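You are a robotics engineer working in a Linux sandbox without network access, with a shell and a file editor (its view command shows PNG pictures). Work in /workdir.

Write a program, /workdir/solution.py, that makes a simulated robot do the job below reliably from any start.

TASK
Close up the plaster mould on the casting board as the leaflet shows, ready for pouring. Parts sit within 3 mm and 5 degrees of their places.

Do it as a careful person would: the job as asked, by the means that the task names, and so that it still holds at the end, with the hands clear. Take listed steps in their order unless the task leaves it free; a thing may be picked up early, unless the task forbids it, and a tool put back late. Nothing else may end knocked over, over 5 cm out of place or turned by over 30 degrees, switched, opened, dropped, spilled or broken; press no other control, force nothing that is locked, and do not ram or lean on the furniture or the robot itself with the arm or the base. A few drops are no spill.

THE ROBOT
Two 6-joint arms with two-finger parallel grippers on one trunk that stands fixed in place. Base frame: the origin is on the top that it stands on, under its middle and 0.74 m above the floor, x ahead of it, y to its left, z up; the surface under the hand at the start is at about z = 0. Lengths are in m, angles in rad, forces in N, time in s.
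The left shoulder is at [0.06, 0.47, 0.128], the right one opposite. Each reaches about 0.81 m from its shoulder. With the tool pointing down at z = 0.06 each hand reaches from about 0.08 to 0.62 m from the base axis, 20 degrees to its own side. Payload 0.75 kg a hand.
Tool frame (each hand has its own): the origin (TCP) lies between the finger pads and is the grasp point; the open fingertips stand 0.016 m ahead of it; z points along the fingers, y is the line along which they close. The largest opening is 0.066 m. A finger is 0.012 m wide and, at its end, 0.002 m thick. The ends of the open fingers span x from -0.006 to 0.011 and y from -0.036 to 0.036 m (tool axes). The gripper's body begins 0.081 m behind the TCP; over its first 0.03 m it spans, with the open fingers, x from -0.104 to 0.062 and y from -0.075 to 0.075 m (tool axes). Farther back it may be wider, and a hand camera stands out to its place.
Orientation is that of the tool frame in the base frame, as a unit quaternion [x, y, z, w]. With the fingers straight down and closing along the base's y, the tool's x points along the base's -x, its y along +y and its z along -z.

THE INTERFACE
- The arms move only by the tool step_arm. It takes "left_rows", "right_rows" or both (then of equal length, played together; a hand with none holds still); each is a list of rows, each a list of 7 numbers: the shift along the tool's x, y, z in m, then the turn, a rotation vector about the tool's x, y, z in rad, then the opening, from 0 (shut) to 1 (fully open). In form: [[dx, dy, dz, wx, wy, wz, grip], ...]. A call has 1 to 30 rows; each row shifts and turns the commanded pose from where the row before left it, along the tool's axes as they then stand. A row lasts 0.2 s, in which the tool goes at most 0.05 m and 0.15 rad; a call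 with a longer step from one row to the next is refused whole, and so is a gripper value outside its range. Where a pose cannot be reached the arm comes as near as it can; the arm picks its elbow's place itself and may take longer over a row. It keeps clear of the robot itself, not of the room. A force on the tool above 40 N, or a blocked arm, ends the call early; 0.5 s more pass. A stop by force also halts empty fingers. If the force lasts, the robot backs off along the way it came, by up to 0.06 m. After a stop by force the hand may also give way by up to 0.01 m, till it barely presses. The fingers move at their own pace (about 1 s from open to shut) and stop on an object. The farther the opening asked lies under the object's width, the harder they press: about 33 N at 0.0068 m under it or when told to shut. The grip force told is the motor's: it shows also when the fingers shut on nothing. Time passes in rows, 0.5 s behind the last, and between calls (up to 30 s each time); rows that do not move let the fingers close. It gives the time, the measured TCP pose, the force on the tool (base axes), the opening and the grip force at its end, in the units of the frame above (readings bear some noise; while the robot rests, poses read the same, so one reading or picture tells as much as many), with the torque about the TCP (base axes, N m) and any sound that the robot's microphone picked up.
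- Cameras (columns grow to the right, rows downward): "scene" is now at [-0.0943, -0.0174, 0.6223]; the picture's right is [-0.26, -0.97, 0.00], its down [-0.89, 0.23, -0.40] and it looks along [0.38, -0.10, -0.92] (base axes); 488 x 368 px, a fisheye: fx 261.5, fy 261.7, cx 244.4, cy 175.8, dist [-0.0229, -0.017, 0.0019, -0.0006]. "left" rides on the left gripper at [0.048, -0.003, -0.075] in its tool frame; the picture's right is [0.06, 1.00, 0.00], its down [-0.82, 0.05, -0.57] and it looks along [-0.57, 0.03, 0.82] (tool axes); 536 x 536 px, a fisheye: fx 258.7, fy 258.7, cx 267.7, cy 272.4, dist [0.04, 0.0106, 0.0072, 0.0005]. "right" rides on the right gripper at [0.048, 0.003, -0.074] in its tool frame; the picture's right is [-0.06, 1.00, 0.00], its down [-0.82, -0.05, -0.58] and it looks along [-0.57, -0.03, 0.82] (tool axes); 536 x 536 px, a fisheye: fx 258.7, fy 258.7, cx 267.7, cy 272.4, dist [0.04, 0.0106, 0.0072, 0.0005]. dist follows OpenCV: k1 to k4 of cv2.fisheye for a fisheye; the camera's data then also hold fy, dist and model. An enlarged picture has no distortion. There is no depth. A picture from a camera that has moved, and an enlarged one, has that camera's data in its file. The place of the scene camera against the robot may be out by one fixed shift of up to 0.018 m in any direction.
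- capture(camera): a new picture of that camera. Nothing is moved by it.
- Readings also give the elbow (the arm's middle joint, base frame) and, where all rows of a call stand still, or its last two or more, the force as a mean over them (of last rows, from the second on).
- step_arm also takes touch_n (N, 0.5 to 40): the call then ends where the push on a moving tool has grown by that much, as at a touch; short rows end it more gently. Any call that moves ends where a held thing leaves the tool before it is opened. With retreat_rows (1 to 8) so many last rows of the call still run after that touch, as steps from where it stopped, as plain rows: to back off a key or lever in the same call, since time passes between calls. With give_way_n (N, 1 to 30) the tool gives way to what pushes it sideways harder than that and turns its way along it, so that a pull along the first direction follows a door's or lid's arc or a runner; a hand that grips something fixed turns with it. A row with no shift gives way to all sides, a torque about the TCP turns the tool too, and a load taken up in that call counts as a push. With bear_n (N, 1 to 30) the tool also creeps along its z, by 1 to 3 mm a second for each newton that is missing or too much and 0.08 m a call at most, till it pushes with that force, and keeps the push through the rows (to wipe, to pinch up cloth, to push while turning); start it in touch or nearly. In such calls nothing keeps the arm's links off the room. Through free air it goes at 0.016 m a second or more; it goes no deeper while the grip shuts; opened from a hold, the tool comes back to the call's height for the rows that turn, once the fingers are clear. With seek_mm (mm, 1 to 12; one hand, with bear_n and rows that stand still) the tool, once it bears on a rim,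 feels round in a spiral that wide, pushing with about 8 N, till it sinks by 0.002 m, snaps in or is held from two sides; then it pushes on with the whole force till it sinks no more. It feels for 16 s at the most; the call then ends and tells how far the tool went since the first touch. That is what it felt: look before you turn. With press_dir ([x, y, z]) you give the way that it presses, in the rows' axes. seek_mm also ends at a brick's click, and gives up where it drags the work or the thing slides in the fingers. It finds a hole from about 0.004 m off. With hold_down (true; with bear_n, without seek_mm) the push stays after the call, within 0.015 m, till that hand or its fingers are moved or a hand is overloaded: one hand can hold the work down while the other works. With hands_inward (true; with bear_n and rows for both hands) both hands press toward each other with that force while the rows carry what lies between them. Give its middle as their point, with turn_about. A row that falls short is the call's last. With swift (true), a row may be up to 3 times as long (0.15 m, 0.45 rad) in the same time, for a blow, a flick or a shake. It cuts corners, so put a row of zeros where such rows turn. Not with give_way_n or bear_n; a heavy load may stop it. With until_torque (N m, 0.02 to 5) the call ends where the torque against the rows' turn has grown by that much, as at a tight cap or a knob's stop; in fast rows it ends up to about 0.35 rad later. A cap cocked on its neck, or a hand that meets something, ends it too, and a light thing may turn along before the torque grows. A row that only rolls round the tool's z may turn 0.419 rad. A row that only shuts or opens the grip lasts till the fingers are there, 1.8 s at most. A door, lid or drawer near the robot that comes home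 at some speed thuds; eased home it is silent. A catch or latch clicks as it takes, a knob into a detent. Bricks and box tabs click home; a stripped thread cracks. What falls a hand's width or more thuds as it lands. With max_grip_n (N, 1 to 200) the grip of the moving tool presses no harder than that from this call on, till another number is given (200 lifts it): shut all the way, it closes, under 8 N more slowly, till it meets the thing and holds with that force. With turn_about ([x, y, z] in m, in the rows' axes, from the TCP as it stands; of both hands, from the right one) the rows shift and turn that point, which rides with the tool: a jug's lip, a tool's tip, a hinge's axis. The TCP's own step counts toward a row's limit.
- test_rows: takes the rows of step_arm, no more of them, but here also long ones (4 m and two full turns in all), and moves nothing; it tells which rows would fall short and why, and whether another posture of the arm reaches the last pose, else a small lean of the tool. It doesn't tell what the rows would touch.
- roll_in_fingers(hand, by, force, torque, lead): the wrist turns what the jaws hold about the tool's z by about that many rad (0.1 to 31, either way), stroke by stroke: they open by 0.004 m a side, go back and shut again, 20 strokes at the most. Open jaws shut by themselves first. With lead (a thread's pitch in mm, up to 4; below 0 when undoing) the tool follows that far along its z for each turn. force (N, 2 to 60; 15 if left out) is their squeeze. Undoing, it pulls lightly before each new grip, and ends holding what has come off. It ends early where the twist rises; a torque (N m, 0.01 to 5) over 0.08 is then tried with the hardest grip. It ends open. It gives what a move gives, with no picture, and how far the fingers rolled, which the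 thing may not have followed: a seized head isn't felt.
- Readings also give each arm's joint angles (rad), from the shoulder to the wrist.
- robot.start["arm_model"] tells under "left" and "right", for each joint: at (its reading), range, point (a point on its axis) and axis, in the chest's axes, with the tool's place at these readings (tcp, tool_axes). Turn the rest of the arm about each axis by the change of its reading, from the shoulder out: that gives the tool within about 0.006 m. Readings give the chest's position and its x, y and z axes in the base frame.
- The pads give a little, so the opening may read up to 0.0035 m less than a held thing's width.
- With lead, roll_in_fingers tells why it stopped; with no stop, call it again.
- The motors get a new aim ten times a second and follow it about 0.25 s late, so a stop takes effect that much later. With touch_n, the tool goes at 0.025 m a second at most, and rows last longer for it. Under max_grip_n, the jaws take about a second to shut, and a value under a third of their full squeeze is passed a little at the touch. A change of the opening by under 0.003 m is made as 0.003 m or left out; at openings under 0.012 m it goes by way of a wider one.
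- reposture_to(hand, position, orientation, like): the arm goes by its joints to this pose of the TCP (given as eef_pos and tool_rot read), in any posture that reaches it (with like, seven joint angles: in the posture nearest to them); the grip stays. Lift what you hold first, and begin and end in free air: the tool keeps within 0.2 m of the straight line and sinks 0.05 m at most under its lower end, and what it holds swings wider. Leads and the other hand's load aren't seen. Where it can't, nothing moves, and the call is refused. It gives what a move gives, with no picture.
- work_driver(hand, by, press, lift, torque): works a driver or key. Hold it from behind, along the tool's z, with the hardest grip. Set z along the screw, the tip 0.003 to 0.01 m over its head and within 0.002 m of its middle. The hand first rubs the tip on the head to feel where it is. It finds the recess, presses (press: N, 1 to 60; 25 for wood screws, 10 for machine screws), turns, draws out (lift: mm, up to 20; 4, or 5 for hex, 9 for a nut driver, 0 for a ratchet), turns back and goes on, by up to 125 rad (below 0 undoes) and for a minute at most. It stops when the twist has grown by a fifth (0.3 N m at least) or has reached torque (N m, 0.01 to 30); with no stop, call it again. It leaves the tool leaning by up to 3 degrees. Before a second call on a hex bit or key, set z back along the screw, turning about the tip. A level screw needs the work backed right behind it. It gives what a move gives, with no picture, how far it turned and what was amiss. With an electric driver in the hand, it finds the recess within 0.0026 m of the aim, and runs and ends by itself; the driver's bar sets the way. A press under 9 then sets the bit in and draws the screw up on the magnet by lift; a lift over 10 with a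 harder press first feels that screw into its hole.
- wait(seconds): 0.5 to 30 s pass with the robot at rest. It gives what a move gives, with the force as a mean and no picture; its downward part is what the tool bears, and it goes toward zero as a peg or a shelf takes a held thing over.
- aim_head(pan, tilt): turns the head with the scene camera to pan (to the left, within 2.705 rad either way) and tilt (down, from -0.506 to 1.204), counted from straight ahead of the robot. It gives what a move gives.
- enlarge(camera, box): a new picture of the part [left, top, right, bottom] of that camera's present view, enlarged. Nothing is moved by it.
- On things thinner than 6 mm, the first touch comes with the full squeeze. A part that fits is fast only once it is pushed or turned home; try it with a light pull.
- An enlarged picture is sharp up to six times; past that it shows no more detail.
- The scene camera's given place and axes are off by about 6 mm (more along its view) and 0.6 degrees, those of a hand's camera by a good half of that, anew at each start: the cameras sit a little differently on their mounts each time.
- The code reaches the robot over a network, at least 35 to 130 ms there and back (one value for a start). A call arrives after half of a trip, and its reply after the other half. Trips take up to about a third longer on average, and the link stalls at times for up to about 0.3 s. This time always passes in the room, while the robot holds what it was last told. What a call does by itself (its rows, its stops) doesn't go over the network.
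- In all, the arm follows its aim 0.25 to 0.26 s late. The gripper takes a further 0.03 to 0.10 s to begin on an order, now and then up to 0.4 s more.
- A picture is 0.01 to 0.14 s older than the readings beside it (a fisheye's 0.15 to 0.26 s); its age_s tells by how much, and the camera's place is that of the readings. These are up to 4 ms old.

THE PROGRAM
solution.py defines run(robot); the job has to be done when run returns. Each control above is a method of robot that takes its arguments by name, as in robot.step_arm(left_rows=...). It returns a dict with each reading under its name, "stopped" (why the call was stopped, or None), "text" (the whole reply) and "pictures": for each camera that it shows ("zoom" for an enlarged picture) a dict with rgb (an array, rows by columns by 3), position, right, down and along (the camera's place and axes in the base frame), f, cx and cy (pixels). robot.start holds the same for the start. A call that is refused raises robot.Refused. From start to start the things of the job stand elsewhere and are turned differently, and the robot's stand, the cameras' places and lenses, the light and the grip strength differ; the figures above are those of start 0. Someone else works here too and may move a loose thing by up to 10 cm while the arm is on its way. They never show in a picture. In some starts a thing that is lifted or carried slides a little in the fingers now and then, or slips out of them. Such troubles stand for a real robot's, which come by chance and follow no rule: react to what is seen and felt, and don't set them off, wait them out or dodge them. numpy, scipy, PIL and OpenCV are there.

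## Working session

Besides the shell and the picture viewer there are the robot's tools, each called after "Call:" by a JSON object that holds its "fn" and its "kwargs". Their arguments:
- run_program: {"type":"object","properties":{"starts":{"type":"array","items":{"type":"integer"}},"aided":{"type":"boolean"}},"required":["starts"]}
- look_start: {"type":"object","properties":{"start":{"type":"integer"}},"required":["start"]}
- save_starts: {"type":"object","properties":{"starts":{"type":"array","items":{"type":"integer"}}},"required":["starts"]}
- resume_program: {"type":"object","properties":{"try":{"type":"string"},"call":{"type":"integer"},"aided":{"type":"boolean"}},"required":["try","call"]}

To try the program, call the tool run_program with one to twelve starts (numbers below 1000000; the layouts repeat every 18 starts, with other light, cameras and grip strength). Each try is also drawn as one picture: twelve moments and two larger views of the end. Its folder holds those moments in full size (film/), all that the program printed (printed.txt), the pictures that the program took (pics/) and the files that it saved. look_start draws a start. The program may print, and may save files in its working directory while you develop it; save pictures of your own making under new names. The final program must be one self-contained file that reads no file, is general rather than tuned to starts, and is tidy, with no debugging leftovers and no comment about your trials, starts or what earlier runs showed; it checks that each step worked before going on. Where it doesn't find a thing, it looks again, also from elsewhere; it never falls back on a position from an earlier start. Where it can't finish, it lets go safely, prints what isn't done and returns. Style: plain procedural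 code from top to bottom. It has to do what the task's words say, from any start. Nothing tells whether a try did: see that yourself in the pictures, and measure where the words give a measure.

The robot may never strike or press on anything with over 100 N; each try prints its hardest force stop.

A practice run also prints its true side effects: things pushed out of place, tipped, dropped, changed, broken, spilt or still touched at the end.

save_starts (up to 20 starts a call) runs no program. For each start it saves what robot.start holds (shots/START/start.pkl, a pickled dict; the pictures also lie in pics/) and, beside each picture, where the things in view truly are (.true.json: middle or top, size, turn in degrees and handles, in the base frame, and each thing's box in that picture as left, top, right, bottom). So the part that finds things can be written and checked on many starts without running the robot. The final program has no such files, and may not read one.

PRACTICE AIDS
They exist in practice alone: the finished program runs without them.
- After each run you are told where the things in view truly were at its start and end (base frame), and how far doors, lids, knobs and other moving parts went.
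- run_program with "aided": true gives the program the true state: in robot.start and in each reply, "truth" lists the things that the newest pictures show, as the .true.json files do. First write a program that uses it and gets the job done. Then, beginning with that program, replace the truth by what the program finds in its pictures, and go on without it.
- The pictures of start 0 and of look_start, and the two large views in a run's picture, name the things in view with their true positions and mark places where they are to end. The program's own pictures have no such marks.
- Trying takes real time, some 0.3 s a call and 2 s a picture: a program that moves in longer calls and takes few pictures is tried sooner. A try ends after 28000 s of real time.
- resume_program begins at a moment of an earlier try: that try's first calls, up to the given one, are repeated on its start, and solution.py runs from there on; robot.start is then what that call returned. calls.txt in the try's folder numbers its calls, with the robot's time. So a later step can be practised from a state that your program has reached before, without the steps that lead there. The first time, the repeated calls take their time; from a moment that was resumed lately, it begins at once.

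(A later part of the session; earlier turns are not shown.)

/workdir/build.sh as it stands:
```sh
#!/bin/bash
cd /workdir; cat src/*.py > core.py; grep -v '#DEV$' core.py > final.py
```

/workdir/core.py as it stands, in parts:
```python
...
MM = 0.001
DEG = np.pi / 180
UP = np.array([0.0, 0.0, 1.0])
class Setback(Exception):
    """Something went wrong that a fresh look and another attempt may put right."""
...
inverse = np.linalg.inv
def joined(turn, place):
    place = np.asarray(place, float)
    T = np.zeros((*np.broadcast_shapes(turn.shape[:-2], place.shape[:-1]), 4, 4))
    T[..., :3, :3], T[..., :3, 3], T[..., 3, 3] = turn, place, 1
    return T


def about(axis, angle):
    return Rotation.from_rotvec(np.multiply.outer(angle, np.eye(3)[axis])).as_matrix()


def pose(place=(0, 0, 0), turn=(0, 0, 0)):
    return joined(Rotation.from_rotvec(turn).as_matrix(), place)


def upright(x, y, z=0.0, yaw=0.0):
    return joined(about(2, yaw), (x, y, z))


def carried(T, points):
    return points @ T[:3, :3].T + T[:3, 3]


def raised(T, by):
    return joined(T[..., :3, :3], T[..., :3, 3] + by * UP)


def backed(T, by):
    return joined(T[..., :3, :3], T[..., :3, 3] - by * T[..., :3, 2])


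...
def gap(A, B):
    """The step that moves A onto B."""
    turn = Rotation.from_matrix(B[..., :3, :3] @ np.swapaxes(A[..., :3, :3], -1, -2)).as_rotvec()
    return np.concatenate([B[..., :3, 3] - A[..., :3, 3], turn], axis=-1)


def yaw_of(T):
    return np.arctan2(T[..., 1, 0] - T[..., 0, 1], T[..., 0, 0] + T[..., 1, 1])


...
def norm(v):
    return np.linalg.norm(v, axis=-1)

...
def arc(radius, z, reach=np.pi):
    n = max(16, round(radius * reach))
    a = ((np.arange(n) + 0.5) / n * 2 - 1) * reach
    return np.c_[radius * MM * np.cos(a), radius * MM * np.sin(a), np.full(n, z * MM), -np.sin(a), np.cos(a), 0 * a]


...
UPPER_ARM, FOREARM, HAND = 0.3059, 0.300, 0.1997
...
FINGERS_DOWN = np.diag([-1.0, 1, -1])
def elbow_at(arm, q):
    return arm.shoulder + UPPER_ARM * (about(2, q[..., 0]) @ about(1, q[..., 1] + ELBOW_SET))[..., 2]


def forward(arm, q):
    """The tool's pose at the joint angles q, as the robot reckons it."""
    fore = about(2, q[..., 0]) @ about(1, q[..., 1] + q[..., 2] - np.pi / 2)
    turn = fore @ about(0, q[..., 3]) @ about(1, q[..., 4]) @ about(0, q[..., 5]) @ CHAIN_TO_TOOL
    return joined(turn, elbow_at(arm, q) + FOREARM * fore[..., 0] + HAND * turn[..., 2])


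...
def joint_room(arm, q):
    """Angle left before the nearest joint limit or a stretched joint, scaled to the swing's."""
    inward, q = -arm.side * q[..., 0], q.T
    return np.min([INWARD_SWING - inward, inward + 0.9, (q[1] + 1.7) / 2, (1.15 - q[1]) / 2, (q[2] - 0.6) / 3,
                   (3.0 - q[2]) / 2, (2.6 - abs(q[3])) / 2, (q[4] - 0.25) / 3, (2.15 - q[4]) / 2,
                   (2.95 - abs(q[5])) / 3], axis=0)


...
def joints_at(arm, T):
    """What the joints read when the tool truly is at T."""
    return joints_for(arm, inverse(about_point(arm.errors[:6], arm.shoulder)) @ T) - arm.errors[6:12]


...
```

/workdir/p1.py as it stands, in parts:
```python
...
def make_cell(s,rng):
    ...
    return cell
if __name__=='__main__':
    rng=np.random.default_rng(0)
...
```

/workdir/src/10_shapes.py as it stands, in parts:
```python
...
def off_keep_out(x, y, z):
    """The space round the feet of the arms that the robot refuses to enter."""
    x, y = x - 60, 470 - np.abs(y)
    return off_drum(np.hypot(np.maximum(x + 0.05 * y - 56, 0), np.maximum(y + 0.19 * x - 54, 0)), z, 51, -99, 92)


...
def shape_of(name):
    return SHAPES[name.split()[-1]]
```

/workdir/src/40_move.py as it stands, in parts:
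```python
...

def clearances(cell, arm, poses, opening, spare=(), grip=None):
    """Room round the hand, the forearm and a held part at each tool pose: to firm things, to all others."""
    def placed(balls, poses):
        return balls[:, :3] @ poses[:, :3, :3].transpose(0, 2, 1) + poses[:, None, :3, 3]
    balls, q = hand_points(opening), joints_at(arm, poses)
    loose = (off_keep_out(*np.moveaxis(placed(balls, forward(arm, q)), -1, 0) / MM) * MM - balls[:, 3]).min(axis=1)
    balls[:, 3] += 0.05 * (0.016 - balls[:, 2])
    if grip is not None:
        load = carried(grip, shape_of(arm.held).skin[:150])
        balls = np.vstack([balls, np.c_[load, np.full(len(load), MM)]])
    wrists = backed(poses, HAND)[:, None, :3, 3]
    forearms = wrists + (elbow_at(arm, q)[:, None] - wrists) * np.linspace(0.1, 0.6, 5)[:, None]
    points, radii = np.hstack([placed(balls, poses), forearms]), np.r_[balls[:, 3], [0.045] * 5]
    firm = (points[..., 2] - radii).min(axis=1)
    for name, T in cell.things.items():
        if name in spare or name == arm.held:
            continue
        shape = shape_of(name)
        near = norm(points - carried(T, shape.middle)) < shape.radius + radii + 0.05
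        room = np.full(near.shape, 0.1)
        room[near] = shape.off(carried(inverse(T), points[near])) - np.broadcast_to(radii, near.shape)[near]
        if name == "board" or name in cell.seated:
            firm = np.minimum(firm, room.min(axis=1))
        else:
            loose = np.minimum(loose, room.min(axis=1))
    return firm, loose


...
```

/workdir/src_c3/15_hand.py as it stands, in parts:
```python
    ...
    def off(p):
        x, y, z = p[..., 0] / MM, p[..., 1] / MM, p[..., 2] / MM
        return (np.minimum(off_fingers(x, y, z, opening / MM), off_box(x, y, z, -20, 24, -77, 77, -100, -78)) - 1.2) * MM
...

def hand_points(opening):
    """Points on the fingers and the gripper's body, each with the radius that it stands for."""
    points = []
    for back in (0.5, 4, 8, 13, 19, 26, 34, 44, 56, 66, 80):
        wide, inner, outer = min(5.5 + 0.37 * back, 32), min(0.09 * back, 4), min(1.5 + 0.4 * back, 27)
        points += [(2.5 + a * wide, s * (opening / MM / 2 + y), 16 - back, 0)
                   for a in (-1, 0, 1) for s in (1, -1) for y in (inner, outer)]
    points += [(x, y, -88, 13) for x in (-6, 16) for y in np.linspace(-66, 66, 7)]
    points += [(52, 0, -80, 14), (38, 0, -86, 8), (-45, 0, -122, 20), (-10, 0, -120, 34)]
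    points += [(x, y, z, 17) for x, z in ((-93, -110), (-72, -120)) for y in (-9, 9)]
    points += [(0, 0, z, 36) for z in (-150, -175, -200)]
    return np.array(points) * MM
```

```bash
cd /workdir; python3 - <<'E'
p='src/15_hand.py'; s=open(p).read()
a=s.index('def hand_points')
s=s[:a]+'''def hand_balls():
    """Points on the shut fingers and the gripper's body, each with the radius that it stands for and its finger's side."""
    balls = []
    for back in (0.5, 4, 8, 13, 19, 26, 34, 44, 56, 66, 80):
        wide, inner, outer = min(5.5 + 0.37 * back, 32), min(0.09 * back, 4), min(1.5 + 0.4 * back, 27)
        balls += [(2.5 + a * wide, s * y, 16 - back, 0, s) for a in (-1, 0, 1) for s in (1, -1) for y in (inner, outer)]
    balls += [(x, y, -88, 13, 0) for x in (-6, 16) for y in np.linspace(-66, 66, 7)]
    balls += [(52, 0, -80, 14, 0), (38, 0, -86, 8, 0), (-45, 0, -122, 20, 0), (-10, 0, -120, 34, 0)]
    balls += [(x, y, z, 17, 0) for x, z in ((-93, -110), (-72, -120)) for y in (-9, 9)]
    balls += [(0, 0, z, 36, 0) for z in (-150, -175, -200)]
    balls = np.array(balls)
    return balls[:, :3] * MM, balls[:, 3] * MM, balls[:, 4]


HAND_POINTS, HAND_RADII, HAND_SIDES = hand_balls()
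'''
open(p,'w').write(s)
p='src/40_move.py'; s=open(p).read()
a=s.index('def clearances'); b=s.index('    firm = (points[..., 2]')
s=s[:a]+'''def clearances(cell, arm, poses, opening, spare=(), grip=None):
    """Room round the hand, the forearm and a held part at each tool pose: to firm things, to all others."""
    def placed(points, poses):
        return points @ poses[:, :3, :3].transpose(0, 2, 1) + poses[:, None, :3, 3]
    hand, q = HAND_POINTS + np.multiply.outer(opening, np.outer(HAND_SIDES, (0, 0.5, 0))), joints_at(arm, poses)
    loose = (off_keep_out(*np.moveaxis(placed(hand, forward(arm, q)), -1, 0) / MM) * MM - HAND_RADII).min(axis=1)
    load = np.zeros((0, 3)) if grip is None else carried(grip, shape_of(arm.held).skin[:150])
    wrists = backed(poses, HAND)[:, None, :3, 3]
    forearms = wrists + (elbow_at(arm, q)[:, None] - wrists) * np.linspace(0.1, 0.6, 5)[:, None]
    points = np.hstack([placed(hand, poses), placed(load, poses), forearms])
    radii = np.r_[HAND_RADII + 0.05 * (0.016 - HAND_POINTS[:, 2]), [MM] * len(load), [0.045] * 5]
'''+s[b:]
open(p,'w').write(s)
E
cat > src/60_plan.py <<'E'


# ---------------------------------------------------------------- where parts go and how to hold them

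PARTS = ("foot", "left half", "right half", "frame", "collar", "sieve")
BOARD_TOP = 12 * MM
SEAT_HEIGHTS = {"foot": 0, "half": 0, "frame": 40, "collar": 72, "sieve": 90}     # mm over the board's top
SEAT_DEPTHS = {"foot": 9.4, "half": 9.4, "frame": 38, "collar": 6, "sieve": 8}      # mm that it sinks into its guide
RUN_IN = 0.03           # a half comes down between the rails this far out, then slides in over the foot piece
STAND_OFF = 0.055
HOVER = 0.022


def kind_of(name):
    return name.split()[-1]


def make_holds(*families):
    """Tool poses on a part. A family gives the opening, the spot pinched with the lowest fingertip's height (mm),
    the directions of closing, the leans about that direction (degrees) and how much it is disliked."""
    holds = []
    for opening, (x, y, tip), headings, leans, cost in families:
        for heading in np.array(headings) * DEG:
            for lean in np.array(leans) * DEG:
                turn = about(2, heading) @ about(1, lean) @ FINGERS_DOWN
                pinch = np.array([x, y, tip + 7 * np.cos(lean) + 5.5 * abs(np.sin(lean))])
                holds.append((joined(turn, (pinch - turn @ [2.5, 0, 9]) * MM), opening * MM,
                              cost + 1.2 * lean ** 2 + 0.1 * (lean < 0)))
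    return SimpleNamespace(**dict(zip(("poses", "openings", "costs"), map(np.array, zip(*holds)))))


def by_the_wall(radius, tip):
    """Holds with one finger inside a ring, for where there is no room to span it."""
    return [(26, (-radius * np.sin(a * DEG), radius * np.cos(a * DEG), tip), (a, a + 180), LEANS[3:-3], 1.5)
            for a in ALL_ROUND]


ALL_ROUND, LEANS = range(0, 360, 15), (-52, -45, -37, -28, -18, -9, 0, 9, 18, 28, 37, 45, 52)
HOLDS = {
    "foot": make_holds((66, (0, 0, 3.5), ALL_ROUND, LEANS, 0)),
    "collar": make_holds((66, (0, 0, 10), ALL_ROUND, LEANS, 0), *by_the_wall(23.7, 13)),
    "sieve": make_holds((66, (0, 0, 13), ALL_ROUND, LEANS, 0), *by_the_wall(24.5, 20)),
    "half": make_holds((52, (29.5, 0, 60), (90, 270), range(-24, 25, 4), 0),
                       *[(52, (18, y, 52), (90, 270), range(-60, 61, 6), 1) for y in (-35, 35)]),
    "frame": make_holds(*[(42, (x, 0, 2.5), (0, 180), range(-56, 57, 4), 0) for x in (-61, 61)],
                        *[(32, (0, y, 2.5), (0, 180), LEANS, 0.3) for y in (-49.6, 49.6)],
                        *[(32, (x, y, 2.5), (90, 270), LEANS, 0.5) for x in (-41.6, 41.6) for y in (-28, 28)]),
}


def seats_for(cell, name):
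    """All poses in which the part sits right, on the parts that are already there."""
    kind, board = kind_of(name), cell.things["board"]
    below = {"frame": ("left half", "right half"), "collar": ("left half", "right half"), "sieve": ("collar",)}
    middle = np.mean([cell.things[other][:2, 3] for other in below.get(kind, ("board",)) if other in cell.seated]
                     or [board[:2, 3]], axis=0)
    yaws = {"left half": [90], "right half": [-90], "frame": [90, -90]}.get(name, ALL_ROUND)
    return upright(*middle, BOARD_TOP + SEAT_HEIGHTS[kind] * MM, yaw_of(board) + np.array(yaws) * DEG)


def way_in(name):
    """From a seat to where the part's way into it begins."""
    return pose((RUN_IN * (kind_of(name) == "half"), 0, SEAT_DEPTHS[kind_of(name)] * MM))


def holds_for(arm, name):
    if arm.held == name:
        return SimpleNamespace(poses=inverse(arm.grip)[None], openings=np.array([arm.span]), costs=np.zeros(1))
    return HOLDS[kind_of(name)]


def merits(cell, arm, name, places, lead=np.eye(4), wanted=True):
    """How good each hold is with the part at each of these places; minus infinity where it cannot be used."""
    holds = holds_for(arm, name)
    at, over = (T[:, None] @ holds.poses for T in (places, raised(places @ lead, HOVER)))
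    merit, able = np.full(at.shape[:2], -np.inf), np.ones(at.shape[:2], bool) & wanted
    stages = [at, backed(at, STAND_OFF / 2), backed(at, STAND_OFF), over]
    room = np.zeros(able.shape)
    room[able] = np.min([joint_room(arm, joints_at(arm, T[able])) for T in stages], axis=0)
    able &= room > 0.035
    if able.any():
        openings = np.broadcast_to(holds.openings, able.shape)[able]
        firm, loose = np.min([clearances(cell, arm, T[able], openings, [name]) for T in stages], axis=0)
        good = np.minimum(room[able] / 0.11, 1) + np.minimum(loose / 0.02, 1)
        for mishap in cell.mishaps:
            apart = gap(mishap, at[able])
            good -= 0.5 * ((norm(apart[:, :3]) < 0.07) & (norm(apart[:, 3:]) < 20 * DEG))
        merit[able] = np.where((firm > 0.5 * MM) & (loose > 4 * MM), good, -np.inf)
    return merit - holds.costs


def make_move(arm, name, hold, place, merit):
    holds = HOLDS[kind_of(name)]
    return SimpleNamespace(arm=arm, name=name, hold=holds.poses[hold], opening=holds.openings[hold], place=place,
                           merit=merit)


def direct_move(cell, name):
    """The best way to take the part from where it is to its seat in one go."""
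    seats, moves = seats_for(cell, name), []
    for arm in cell.arms:
        here = merits(cell, arm, name, cell.things[name][None])
        total = here + merits(cell, arm, name, seats, way_in(name), np.isfinite(here))
        seat, hold = np.unravel_index(total.argmax(), total.shape)
        moves.append(make_move(arm, name, hold, seats[seat], total.max()))
    return max(moves, key=lambda move: move.merit)


def free_spots(cell, name):
    """Spots on the table with room for the part whichever way it is turned, the nearest first."""
    shape = shape_of(name)
    spots = np.mgrid[0.1:0.37:0.03, -0.39:0.4:0.03, 0.01:0.011].reshape(3, -1).T
    reach = norm((shape.skin - shape.middle)[:, :2]).max()
    rim = spots[:, None] + np.vstack([arc(r / MM, 0)[:, :3] for r in (reach, reach / 2)])
    room = np.min([shape_of(other).off(carried(inverse(T), rim * [1, 1, 0] + 5 * MM * UP)).min(axis=1)
                   for other, T in cell.things.items() if other != name], axis=0)
    spots = spots[room > 0.008]
    return spots[np.argsort(norm(spots - cell.things[name][:3, 3]))]


def move_aside(cell, name, away_from=None):
    """The best way to put the part elsewhere on the table, where it can be held as its seat needs."""
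    shape, seats = shape_of(name), seats_for(cell, name)
    here = [merits(cell, arm, name, cell.things[name][None]) for arm in cell.arms]
    best = make_move(None, name, 0, None, -np.inf)
    if not np.isfinite(here).any():
        return best
    there = [merits(cell, arm, name, seats, way_in(name)).max(axis=0) for arm in cell.arms]
    spots = [spot for spot in free_spots(cell, name) if away_from is None or norm(spot - away_from) > 0.17]
    for count, spot in enumerate(spots):
        if count >= 16 and np.isfinite(best.merit):
            break
        yaws = np.array(ALL_ROUND[::2]) * DEG if shape.round else shape.yaws[::2]
        places = upright(*spot[:2], 0, yaws) @ pose(-shape.middle * [1, 1, 0])
        onward = np.max([b + merits(cell, arm, name, places[:1] if shape.round else places, wanted=np.isfinite(b))
                         for arm, b in zip(cell.arms, there)], axis=(0, 2))
        for arm, a in zip(cell.arms, here):
            total = a + merits(cell, arm, name, places, wanted=a > a.max() - 1) + onward[:, None]
            total -= 2 * norm(spot - cell.things[name][:3, 3])
            place, hold = np.unravel_index(total.argmax(), total.shape)
            if total.max() > best.merit:
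                best = make_move(arm, name, hold, places[place], total.max())
    return best


def resting_place(cell, arm):
    """A place on the table nearby where the arm can put down what it holds."""
    shape = shape_of(arm.held)
    for spot in free_spots(cell, arm.held):
        places = upright(*spot[:2], 0, np.array(ALL_ROUND) * DEG) @ pose(-shape.middle * [1, 1, 0])
        merit = merits(cell, arm, arm.held, places)[:, 0]
        if merit.max() > 1.5:
            return places[merit.argmax()]
    raise Setback(f"there is no room to put the {arm.held} down")


def in_the_way(cell, name):
    """The loose parts that keep every hold off this one."""
    middle, rest = cell.things[name][:3, 3], SimpleNamespace(**{**vars(cell), "things": dict(cell.things)})
    near = [other for other in PARTS if other in cell.things and other not in (name, *cell.seated)
            and norm(cell.things[other][:3, 3] - middle) < 0.17]
    near.sort(key=lambda other: norm(cell.things[other][:3, 3] - middle))
    for count, other in enumerate(near):
        del rest.things[other]
        if any(np.isfinite(merits(rest, arm, name, cell.things[name][None])).any() for arm in cell.arms):
            return near[count::-1]
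    return []


def next_move(cell):
    """What to move next, and whether to its seat: the part whose turn it is, or one that is in its way."""
    name = PARTS[len(cell.seated)]
    if name not in cell.things:
        raise Setback(f"the {name} is not to be seen")
    move = direct_move(cell, name)
    if move.merit > 1:
        return move, True
    aside = move_aside(cell, name)
    if np.isfinite(move.merit) and aside.merit < move.merit + 3.5:
        return move, True
    for other in [] if np.isfinite(aside.merit) else in_the_way(cell, name):
        if not np.isfinite(aside.merit):
            aside = move_aside(cell, other, cell.things[name][:3, 3])
    if not np.isfinite(aside.merit):
        raise Setback(f"the {name} is out of reach")
    return aside, False
E
cat > p3.py <<'E'
from p1 import *
def play_out(cell):
    out=[]
    for _ in range(14):
        if len(cell.seated)==6: break
        t=time.time()
        try: m,seat=next_move(cell)
        except Setback as e: out.append('FAIL '+str(e)); break
        lean=np.arccos(-m.hold[2,2])/DEG
        out.append(f"{m.name.replace(' half','')}{'' if seat else '>ASIDE'}:{m.arm.name[0]}{m.merit:.1f}/{lean:.0f}/{m.opening*1000:.0f}"+(f'[{time.time()-t:.0f}s]' if time.time()-t>3 else ''))
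        cell.things[m.name]=m.place
        if seat: cell.seated.append(m.name)
    return out
if __name__=='__main__':
    rng=np.random.default_rng(int(sys.argv[1]))
    for s in (range(18) if len(sys.argv)<3 else map(int,sys.argv[2:])): print(s,*play_out(make_cell(s,rng)),flush=True)
E
./build.sh; export OMP_NUM_THREADS=1; python3 p3.py 1 > tmp/p1.txt & python3 p3.py 2 > tmp/p2.txt; wait; cat tmp/p1.txt tmp/p2.txt
```

```text
0 foot:l3.5/18/66 left>ASIDE:l7.5/12/52 left:l3.7/20/52 right:r3.2/16/52 FAIL the frame is out of reach
1 foot:l2.9/28/66 left:l3.7/20/52 right:r3.5/16/52 frame>ASIDE:r4.5/18/32 frame:l2.7/28/42 collar:l-0.4/28/26 sieve:l3.6/18/66
2 foot:r2.9/18/66 left:l3.3/12/52 right:r3.6/20/52 frame>ASIDE:r6.5/0/42 frame:l2.7/32/42 collar:l3.6/18/66 sieve:l3.6/18/66
3 foot:l2.7/18/66 left:l3.2/12/52 right>ASIDE:r7.6/0/52 right:r3.7/20/52 frame:r2.8/28/42 collar:l3.4/28/66 sieve:l2.8/37/66
4 foot:l3.5/18/66 left:l3.6/20/52 right:r3.7/20/52 frame>ASIDE:r5.7/9/32 frame:r2.6/32/42 collar:l3.5/18/66 sieve:r3.5/18/66
5 foot:l3.0/37/66 left:l3.7/20/52 right:r3.6/20/52 frame>ASIDE:r5.0/18/32 frame:l2.6/32/42 collar:l3.1/28/66 sieve:l3.5/18/66
6 foot:l3.5/18/66 left>ASIDE:l7.6/4/52 left:l3.7/20/52 right:r3.7/20/52 frame>ASIDE:r6.2/16/42 frame:l2.6/32/42 collar:l3.4/28/66 sieve:l3.5/18/66
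7 foot:l3.2/28/66 left:l3.4/20/52 right:r3.7/20/52 frame:r2.4/28/42 collar:l2.9/28/66 sieve:l3.5/18/66
8 foot:l1.5/45/66 left:l3.7/20/52 right>ASIDE:r7.6/0/52 right:r3.6/20/52 frame>ASIDE:r4.0/37/32 frame:l2.7/28/42 collar:l3.6/18/66 sieve:l3.6/18/66
9 foot:l1.8/45/66 left:l3.4/20/52 right:r3.7/20/52 frame:r2.6/32/42 collar:l3.5/18/66 sieve:l3.4/28/66
10 foot:l3.4/28/66 left>ASIDE:l7.1/20/52 left:l3.6/24/52 right:r3.7/20/52 frame>ASIDE:r5.0/18/32 frame:r2.6/32/42 collar:l3.4/28/66 sieve:l3.4/28/66
11 foot:l3.5/18/66 left:l3.7/20/52 right:r3.7/20/52 frame>ASIDE:r4.9/18/32 frame:r2.8/28/42 collar:l3.4/28/66 sieve:l2.9/28/66
12 foot:l3.5/18/66 left:l0.0/42/52 right:r3.5/16/52 FAIL the frame is out of reach
13 foot:r3.5/18/66 left:l3.7/20/52 right:r3.7/20/52 frame>ASIDE:r5.3/0/32 frame:r2.6/32/42 collar:l2.5/45/66 sieve:l3.5/18/66
14 left>ASIDE:l7.6/0/52 foot:l3.4/28/66 left:l3.7/20/52 right:r3.7/20/52 frame>ASIDE:r5.7/0/32 frame:r2.8/28/42 collar:l3.4/18/66 sieve:l3.6/18/66
15 foot:l3.2/28/66 left:l3.5/16/52 right:r3.7/20/52 FAIL the frame is out of reach
16 foot:l1.3/45/66 left:l3.7/20/52 right:r3.7/20/52 frame>ASIDE:r4.9/28/32 frame:r2.6/32/42 collar:l3.6/18/66 sieve:l3.6/18/66
17 left>ASIDE:l7.4/12/52 foot:l1.6/45/66 left:l3.7/20/52 right:r3.4/20/52 frame:r2.6/32/42 collar:l3.5/18/66 sieve:l3.5/18/66
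0 foot:l3.5/18/66 left>ASIDE:l7.5/12/52 left:l3.7/20/52 right:r3.0/16/52 FAIL the frame is out of reach
1 foot:l2.7/28/66 left:l3.7/20/52 right:r3.6/20/52 frame>ASIDE:r5.1/28/32 frame:r2.4/32/42 collar>ASIDE:l3.5/18/26 collar:l3.5/18/66 sieve:l3.5/18/66
2 foot:r2.8/18/66 left:l3.3/12/52 right:r3.6/20/52 FAIL the frame is out of reach
3 foot:l2.5/18/66 left:l3.3/12/52 right>ASIDE:r7.7/0/52 right:r3.7/20/52 frame:r2.8/28/42 collar:l3.4/28/66 sieve:l3.0/37/66
4 foot:l3.6/18/66 left:l3.7/20/52 right:r3.7/20/52 frame>ASIDE:r5.7/18/32 frame:r2.6/32/42 collar:l3.6/18/66 sieve:l3.6/18/66
5 foot:l3.0/37/66 left:l3.6/20/52 right:r3.6/20/52 FAIL the frame is out of reach
6 foot:l3.5/18/66 left>ASIDE:l7.6/4/52 left:l3.7/20/52 right:r3.6/20/52 frame>ASIDE:r6.0/16/42 frame:l2.4/32/42 collar:l3.4/28/66 sieve:l3.5/18/66
7 foot:l3.2/28/66 left:l3.5/20/52 right:r3.7/20/52 frame:r2.3/32/42 collar:l3.4/28/66 sieve:l3.6/18/66
8 foot:l1.4/45/66 left:l3.7/20/52 right>ASIDE:r7.7/0/52 right:r3.7/20/52 frame>ASIDE:r4.2/37/32 frame:r2.6/32/42 collar:l3.4/28/66 sieve:l3.5/18/66
9 foot:l1.9/45/66 left:l3.4/20/52 right:r3.7/20/52 frame:r2.8/28/42 collar:l3.5/18/66 sieve:l3.4/28/66
10 foot:l3.5/18/66 left>ASIDE:l7.4/16/52 left:l3.7/20/52 right:r3.6/20/52 frame>ASIDE:r4.5/18/32 frame:l2.2/32/42 collar:l3.5/18/66 sieve:l3.5/18/66
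11 foot:l3.5/18/66 left:l3.7/20/52 right:r3.7/20/52 frame>ASIDE:r4.2/18/32 frame:r2.2/36/42 collar:l3.4/28/66 sieve:l2.8/28/66
12 foot:l3.5/18/66 left:l0.3/42/52 right:r3.5/20/52 frame>ASIDE:r4.5/28/32 frame:l2.3/32/42 collar:l3.3/18/66 sieve:l3.5/18/66
13 foot:l3.5/18/66 left:l3.7/20/52 right:r3.6/20/52 frame>ASIDE:r5.2/18/32 frame:l2.6/32/42 collar:l2.5/45/66 sieve:l3.5/18/66
14 left>ASIDE:l7.5/0/52 foot:l3.4/28/66 left:l3.6/20/52 right:r3.6/20/52 frame>ASIDE:r5.1/18/32 frame:r2.4/36/42 collar:l3.1/28/66 sieve:l3.5/18/66
15 foot:l3.2/28/66 left:l3.6/20/52 right:r3.7/20/52 frame>ASIDE:r5.3/18/32 frame:r2.6/32/42 collar:l3.0/37/66 sieve:l3.6/18/66
16 foot:l1.2/45/66 left:l3.7/20/52 right:r3.7/20/52 frame>ASIDE:r4.8/28/32 frame:l2.6/32/42 collar:l3.5/18/66 sieve:l3.5/18/66
17 left>ASIDE:l7.6/8/52 foot:l1.5/45/66 left:l3.7/20/52 right:r3.4/24/52 frame>ASIDE:r6.3/12/42 frame:l2.8/28/42 collar:l3.6/18/66 sieve:l3.6/18/66
```

```bash
cd /workdir && ls && wc -l src/*.py && cat build.sh && cat src/00_head.py src/10_shapes.py src/15_hand.py
```

```text
__pycache__
build.sh
c1.py
c2.py
c3.py
c4.py
c5.py
c6.py
c7.py
c8.py
core.py
core_old.py
dev.py
exp_j.py
exp_rows.py
final.py
geo.py
hooks.py
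lay.py
m1.py
m2.py
m3.py
m4.py
m5.py
m6.py
main_dev.py
mont.py
p1.py
p2.py
p3.py
pics
r1.py
r2.py
r3.py
r4.py
runs
shots
solution.py
src
src_c3
start0
summ.sh
t1.py
tmp
viz.py
   87 src/00_head.py
  157 src/10_shapes.py
   43 src/15_hand.py
  241 src/20_vision.py
   63 src/30_kin.py
  215 src/40_move.py
  204 src/50_look.py
  186 src/60_plan.py
  135 src/70_handle.py
   81 src/90_run.py
 1412 total
#!/bin/bash
cd /workdir; cat src/*.py > core.py; grep -v '#DEV$' core.py > final.py
"""Close up the plaster mould: foot piece, left half, right half, keeper frame, collar, sieve.

The head camera finds the things on the table. Each arm then measures its own errors against the
board with its hand camera, which also guides every grasp, guides every placing and checks the result.
"""
from types import SimpleNamespace

import cv2
import numpy as np
from scipy.optimize import least_squares
from scipy.spatial.transform import Rotation

MM = 0.001
DEG = np.pi / 180
UP = np.array([0.0, 0.0, 1.0])


class Setback(Exception):
    """Something went wrong that a fresh look and another attempt may put right."""


# ---------------------------------------------------------------- poses (4 x 4, single or stacked)

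inverse = np.linalg.inv


def joined(turn, place):
    place = np.asarray(place, float)
    T = np.zeros((*np.broadcast_shapes(turn.shape[:-2], place.shape[:-1]), 4, 4))
    T[..., :3, :3], T[..., :3, 3], T[..., 3, 3] = turn, place, 1
    return T


def about(axis, angle):
    return Rotation.from_rotvec(np.multiply.outer(angle, np.eye(3)[axis])).as_matrix()


def pose(place=(0, 0, 0), turn=(0, 0, 0)):
    return joined(Rotation.from_rotvec(turn).as_matrix(), place)


def upright(x, y, z=0.0, yaw=0.0):
    return joined(about(2, yaw), (x, y, z))


def carried(T, points):
    return points @ T[:3, :3].T + T[:3, 3]


def raised(T, by):
    return joined(T[..., :3, :3], T[..., :3, 3] + by * UP)


def backed(T, by):
    return joined(T[..., :3, :3], T[..., :3, 3] - by * T[..., :3, 2])


def moved(T, step):
    """T shifted by step[:3] and turned by step[3:] about its own origin, along the outer axes."""
    return joined(Rotation.from_rotvec(step[..., 3:]).as_matrix() @ T[:3, :3], T[:3, 3] + step[..., :3])


def about_point(step, pivot):
    """The motion that turns by step[3:] about the pivot and shifts by step[:3]."""
    return moved(pose(pivot), step) @ pose(-pivot)


def gap(A, B):
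    """The step that moves A onto B."""
    turn = Rotation.from_matrix(B[..., :3, :3] @ np.swapaxes(A[..., :3, :3], -1, -2)).as_rotvec()
    return np.concatenate([B[..., :3, 3] - A[..., :3, 3], turn], axis=-1)


def yaw_of(T):
    return np.arctan2(T[..., 1, 0] - T[..., 0, 1], T[..., 0, 0] + T[..., 1, 1])


def tilt_of(T):
    return np.arccos(np.clip(T[2, 2], -1, 1))


def wrapped(angle):
    return (angle + np.pi) % (2 * np.pi) - np.pi


def norm(v):
    return np.linalg.norm(v, axis=-1)

# ---------------------------------------------------------------- shapes (drawn in mm)

def line(a, b):
    a, b = np.array(a, float), np.array(b, float)
    n = max(1, round(norm(b - a) / 2.5))
    along = (np.arange(n)[:, None] + 0.5) / n
    return np.c_[(a + along * (b - a)) * MM, np.tile((b - a) / norm(b - a), (n, 1))]


def chain(*corners):
    return np.vstack([line(a, b) for a, b in zip(corners, corners[1:])])


def oblong(x0, x1, y0, y1, z):
    return chain((x0, y0, z), (x1, y0, z), (x1, y1, z), (x0, y1, z), (x0, y0, z))


def block(x0, x1, y0, y1, z0, z1):
    posts = [line((x, y, z0), (x, y, z1)) for x in (x0, x1) for y in (y0, y1)]
    return np.vstack([oblong(x0, x1, y0, y1, z0), oblong(x0, x1, y0, y1, z1), *posts])


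def arc(radius, z, reach=np.pi):
    n = max(16, round(radius * reach))
    a = ((np.arange(n) + 0.5) / n * 2 - 1) * reach
    return np.c_[radius * MM * np.cos(a), radius * MM * np.sin(a), np.full(n, z * MM), -np.sin(a), np.cos(a), 0 * a]


def off_box(x, y, z, x0, x1, y0, y1, z0, z1):
    """How far points lie outside a box; below 0 inside."""
    flat = np.maximum(np.maximum(x0 - x, x - x1), np.maximum(y0 - y, y - y1))
    return np.maximum(flat, np.maximum(z0 - z, z - z1))


def off_drum(r, z, radius, z0, z1):
    return np.maximum(r - radius, np.maximum(z0 - z, z - z1))


def off_board(x, y, z):
    x, y = np.abs(x), np.abs(y)
    rails = np.maximum(off_box(x, y, z, 45, 55.2, -99, 75.2, 0, 21.4), 0.6 * (z - 21.4) - 0.8 * (x - 48))
    plate = np.minimum(off_box(x, y, z, -99, 65, -99, 100, 0, 12), off_box(x, y, z, -99, 11.6, -99, 122, 0, 4))
    return np.minimum(np.minimum(plate, rails), off_drum(np.hypot(x, y), z, np.minimum(6, 25.4 - z), 0, 21.4))


def off_half(x, y, z):
    r = np.hypot(x, y)
    body = np.minimum(off_box(x, y, z, 0, 36, -44, 44, 0, 78), off_box(x, y, z, 0, 42, -40, 40, 0, 41.5))
    bore = np.interp(z, (18.5, 18.6, 29.5, 70.9, 71), (25, 17.5, 22, 23.8, 27))
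    return np.maximum(body, bore - r)


def off_frame(x, y, z):
    x, y = np.abs(x), np.abs(y)
    window = np.minimum(36.6 - x, 44.6 - y) + np.maximum(np.abs(z - 7) - 4.5, 0)
    bars = np.maximum(off_box(x, y, z, -99, 46.6, -99, 54.6, 0, 14), window)
    return np.minimum(bars, off_box(x, y, z, 42, 76, -99, 10.6, 0, 14))


def off_foot(x, y, z):
    r = np.hypot(x, y)
    drum = np.minimum(off_drum(r, z, np.minimum(24, 41 - z), 0, 18), off_drum(r, z, np.minimum(14, 32.5 - z), 0, 22))
    return np.maximum(drum, -off_drum(r, z, 6.5, -9, 11))


def off_collar(x, y, z):
    r = np.hypot(x, y)
    drum = np.minimum(off_drum(r, z, 29, 6.5, 26), off_drum(r, z, np.minimum(26, 24.5 + z), 0, 26))
    return np.maximum(drum, np.maximum(20.4, z - 3.6) - r)


def off_sieve(x, y, z):
    r = np.hypot(x, y)
    drum = np.minimum(off_drum(r, z, 27, 8, 34), off_drum(r, z, np.minimum(19.5, 18 + z), 0, 34))
    return np.maximum(drum, -off_drum(r, z, 24, 11, 99))


def off_leaflet(x, y, z):
    return np.maximum(off_box(x, y, z, 0, 188, -210, 210, 0, 265), 0.514 * z - 0.857 * x)


def off_stand(x, y, z):
    """The head's pole and the feet of the two arms."""
    pole = np.minimum(off_drum(np.hypot(x, y), z, 50, 0, 60), off_drum(np.hypot(x + 0.3 * (z - 60), y), z, 32, 0, 600))
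    x, y = np.abs(x - 60), np.abs(np.abs(y) - 470)
    plate = off_drum(np.maximum(np.maximum(x, y), 0.707 * (x + y)), z, 102, 0, 20)
    return np.minimum(np.minimum(pole, plate), off_drum(np.hypot(x, y), z, 66, 0, 165))


def off_keep_out(x, y, z):
    """The space round the feet of the arms that the robot refuses to enter."""
    x, y = x - 60, 470 - np.abs(y)
    return off_drum(np.hypot(np.maximum(x + 0.05 * y - 56, 0), np.maximum(y + 0.19 * x - 54, 0)), z, 51, -99, 92)


def board_edges():
    edges = [block(-65, 65, -100, 100, 0, 12), arc(6, 12), arc(4, 21.4)]
    for s in (1, -1):
        section = [(45 * s, 12), (45 * s, 17.4), (48 * s, 21.4), (55.2 * s, 21.4), (55.2 * s, 12)]
        edges += [line((x, -75.2, z), (x, 75.2, z)) for x, z in section]
        edges += [chain(*[(x, y, z) for x, z in section + section[:1]]) for y in (-75.2, 75.2)]
        edges.append(chain((-11.6, 100 * s, 4), (-11.6, 122 * s, 4), (11.6, 122 * s, 4), (11.6, 100 * s, 4)))
    return np.vstack(edges) * [0.994, 0.994, 1, 1, 1, 1]


def half_edges():
    section = [(44, 0), (25, 0), (25, 18.5), (17.5, 18.5), (22, 29.5), (23.8, 71), (27, 71), (27, 78), (44, 78)]
    edges = [line((36, -44, 78), (36, 44, 78)), block(36, 42, -40, 40, 0, 41.5)]
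    edges += [arc(r, z, np.pi / 2) for r, z in ((25, 0), (17.5, 18.5), (23.8, 71), (27, 78))]
    for s in (1, -1):
        edges.append(chain(*[(0, s * y, z) for y, z in section + section[:1]]))
        edges.append(chain((0, 44 * s, 0), (36, 44 * s, 0), (36, 44 * s, 78), (0, 44 * s, 78)))
    return np.vstack(edges)


def frame_edges():
    edges = [block(-46.6, 46.6, -54.6, 54.6, 0, 14), oblong(-39.1, 39.1, -47.1, 47.1, 14),
             oblong(-36.6, 36.6, -44.6, 44.6, 11.5), oblong(-36.6, 36.6, -44.6, 44.6, 2.5),
             block(46.6, 76, -10.6, 10.6, 0, 14), block(-76, -46.6, -10.6, 10.6, 0, 14)]
    edges = np.vstack(edges)
    seam = (np.abs(np.abs(edges[:, 0]) - 46.6 * MM) < 1e-6) & (np.abs(edges[:, 1]) < 10.5 * MM)
    return edges[~seam]


def make_shape(off, edges, colour, low, high, drums=(), yaws=(0,)):
    """A solid: distance function, sharp edges, round walls, colour, skin points and the yaws that look unlike."""
    low, high = np.array(low, float), np.array(high, float)
    cloud = np.random.default_rng(0).uniform(low, high, (60000, 3))
    skin = cloud[np.abs(off(*cloud.T) + 0.8) < 0.8][:400] * MM
    return SimpleNamespace(
        off=lambda p: off(p[..., 0] / MM, p[..., 1] / MM, p[..., 2] / MM) * MM,
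        edges=np.vstack(edges), drums=drums, colour=colour, skin=skin, yaws=np.array(yaws) * DEG,
        middle=(low + high) / 2 * MM, radius=norm(high - low) / 2 * MM, round=len(yaws) == 1)


SHAPES = {
    "board": make_shape(off_board, [board_edges()], "wood", (-65, -122, 0), (65, 122, 22), [(6, 12, 19.4)],
                        range(-90, 90, 6)),
    "foot": make_shape(off_foot, [arc(24, 0), arc(24, 17), arc(14, 18), arc(10.5, 22)], "white",
                       (-24, -24, 0), (24, 24, 22), [(24, 0, 17)]),
    "half": make_shape(off_half, [half_edges()], "white", (0, -44, 0), (42, 44, 78), (), range(0, 360, 10)),
    "frame": make_shape(off_frame, [frame_edges()], "red", (-76, -55, 0), (76, 55, 14), (), range(0, 180, 6)),
    "collar": make_shape(off_collar, [arc(29, 26), arc(29, 6.5), arc(22.4, 26), arc(20.4, 24), arc(20.4, 0), arc(26, 1.5)],
                         "white", (-29, -29, 0), (29, 29, 26), [(29, 6.5, 26)]),
    "sieve": make_shape(off_sieve, [arc(27, 34), arc(24, 34), arc(27, 8), arc(18, 11.2)], "green",
                        (-27, -27, 0), (27, 27, 34), [(27, 8, 34)]),
    "beaker": make_shape(lambda x, y, z: off_drum(np.hypot(x, y), z, 34.4, 0, 95), [arc(35, 95), arc(30.5, 95)], "white",
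                         (-35, -35, 0), (35, 35, 95), [(34.5, 60, 95)]),
    "leaflet": make_shape(off_leaflet, [chain((0, -210, 0), (0, 210, 0), (159, 210, 265), (159, -210, 265), (0, -210, 0))],
                          "white", (0, -210, 0), (188, 210, 265), (), range(-40, 41, 4)),
    "stand": SimpleNamespace(off=lambda p: off_stand(*np.moveaxis(p, -1, 0) / MM) * MM, middle=np.zeros(3), radius=0.7),
}


def shape_of(name):
    return SHAPES[name.split()[-1]]

def off_fingers(x, y, z, opening):
    back = 16 - z
    y = np.abs(y) - opening / 2
    wide = np.abs(x - 2.5) - np.minimum(5.5 + 0.37 * back, 32)
    thick = np.maximum(np.minimum(0.09 * back, 4) - y, y - np.minimum(1.5 + 0.4 * back, 27))
    return np.maximum(np.maximum(0.94 * wide, 0.93 * thick), np.maximum(-back, back - 96))


def finger_shape(opening):
    """The fingers and their slide as something that hides other things from the hand's camera."""
    def off(p):
        x, y, z = p[..., 0] / MM, p[..., 1] / MM, p[..., 2] / MM
        return (np.minimum(off_fingers(x, y, z, opening / MM), off_box(x, y, z, -20, 24, -77, 77, -100, -78)) - 1.2) * MM
    return SimpleNamespace(off=off, middle=np.array([0, 0, -0.05]), radius=0.1)


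def fingertip_shape(opening):
    """The edges of the fingertips that the hand's camera sees."""
    y = opening / MM / 2
    edges = [part for s in (1, -1) for part in (
        np.repeat(line((7.66, s * y, 16), (-2.66, s * y, 16)), 3, axis=0),
        line((-2.66, s * y, 16), (-16.24, s * (y + 3.76), -24)),
        line((7.66, s * (y + 1.3), 16), (15, s * (y + 6.75), -9)))]
    return SimpleNamespace(edges=np.vstack(edges), drums=(), skin=np.zeros((0, 3)), middle=np.zeros(3), radius=0,
                           off=lambda p: np.ones(p.shape[:-1]))


def hand_balls():
    """Points on the shut fingers and the gripper's body, each with the radius that it stands for and its finger's side."""
    balls = []
    for back in (0.5, 4, 8, 13, 19, 26, 34, 44, 56, 66, 80):
        wide, inner, outer = min(5.5 + 0.37 * back, 32), min(0.09 * back, 4), min(1.5 + 0.4 * back, 27)
        balls += [(2.5 + a * wide, s * y, 16 - back, 0, s) for a in (-1, 0, 1) for s in (1, -1) for y in (inner, outer)]
    balls += [(x, y, -88, 13, 0) for x in (-6, 16) for y in np.linspace(-66, 66, 7)]
    balls += [(52, 0, -80, 14, 0), (38, 0, -86, 8, 0), (-45, 0, -122, 20, 0), (-10, 0, -120, 34, 0)]
    balls += [(x, y, z, 17, 0) for x, z in ((-93, -110), (-72, -120)) for y in (-9, 9)]
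    balls += [(0, 0, z, 36, 0) for z in (-150, -175, -200)]
    balls = np.array(balls)
    return balls[:, :3] * MM, balls[:, 3] * MM, balls[:, 4]


HAND_POINTS, HAND_RADII, HAND_SIDES = hand_balls()
```

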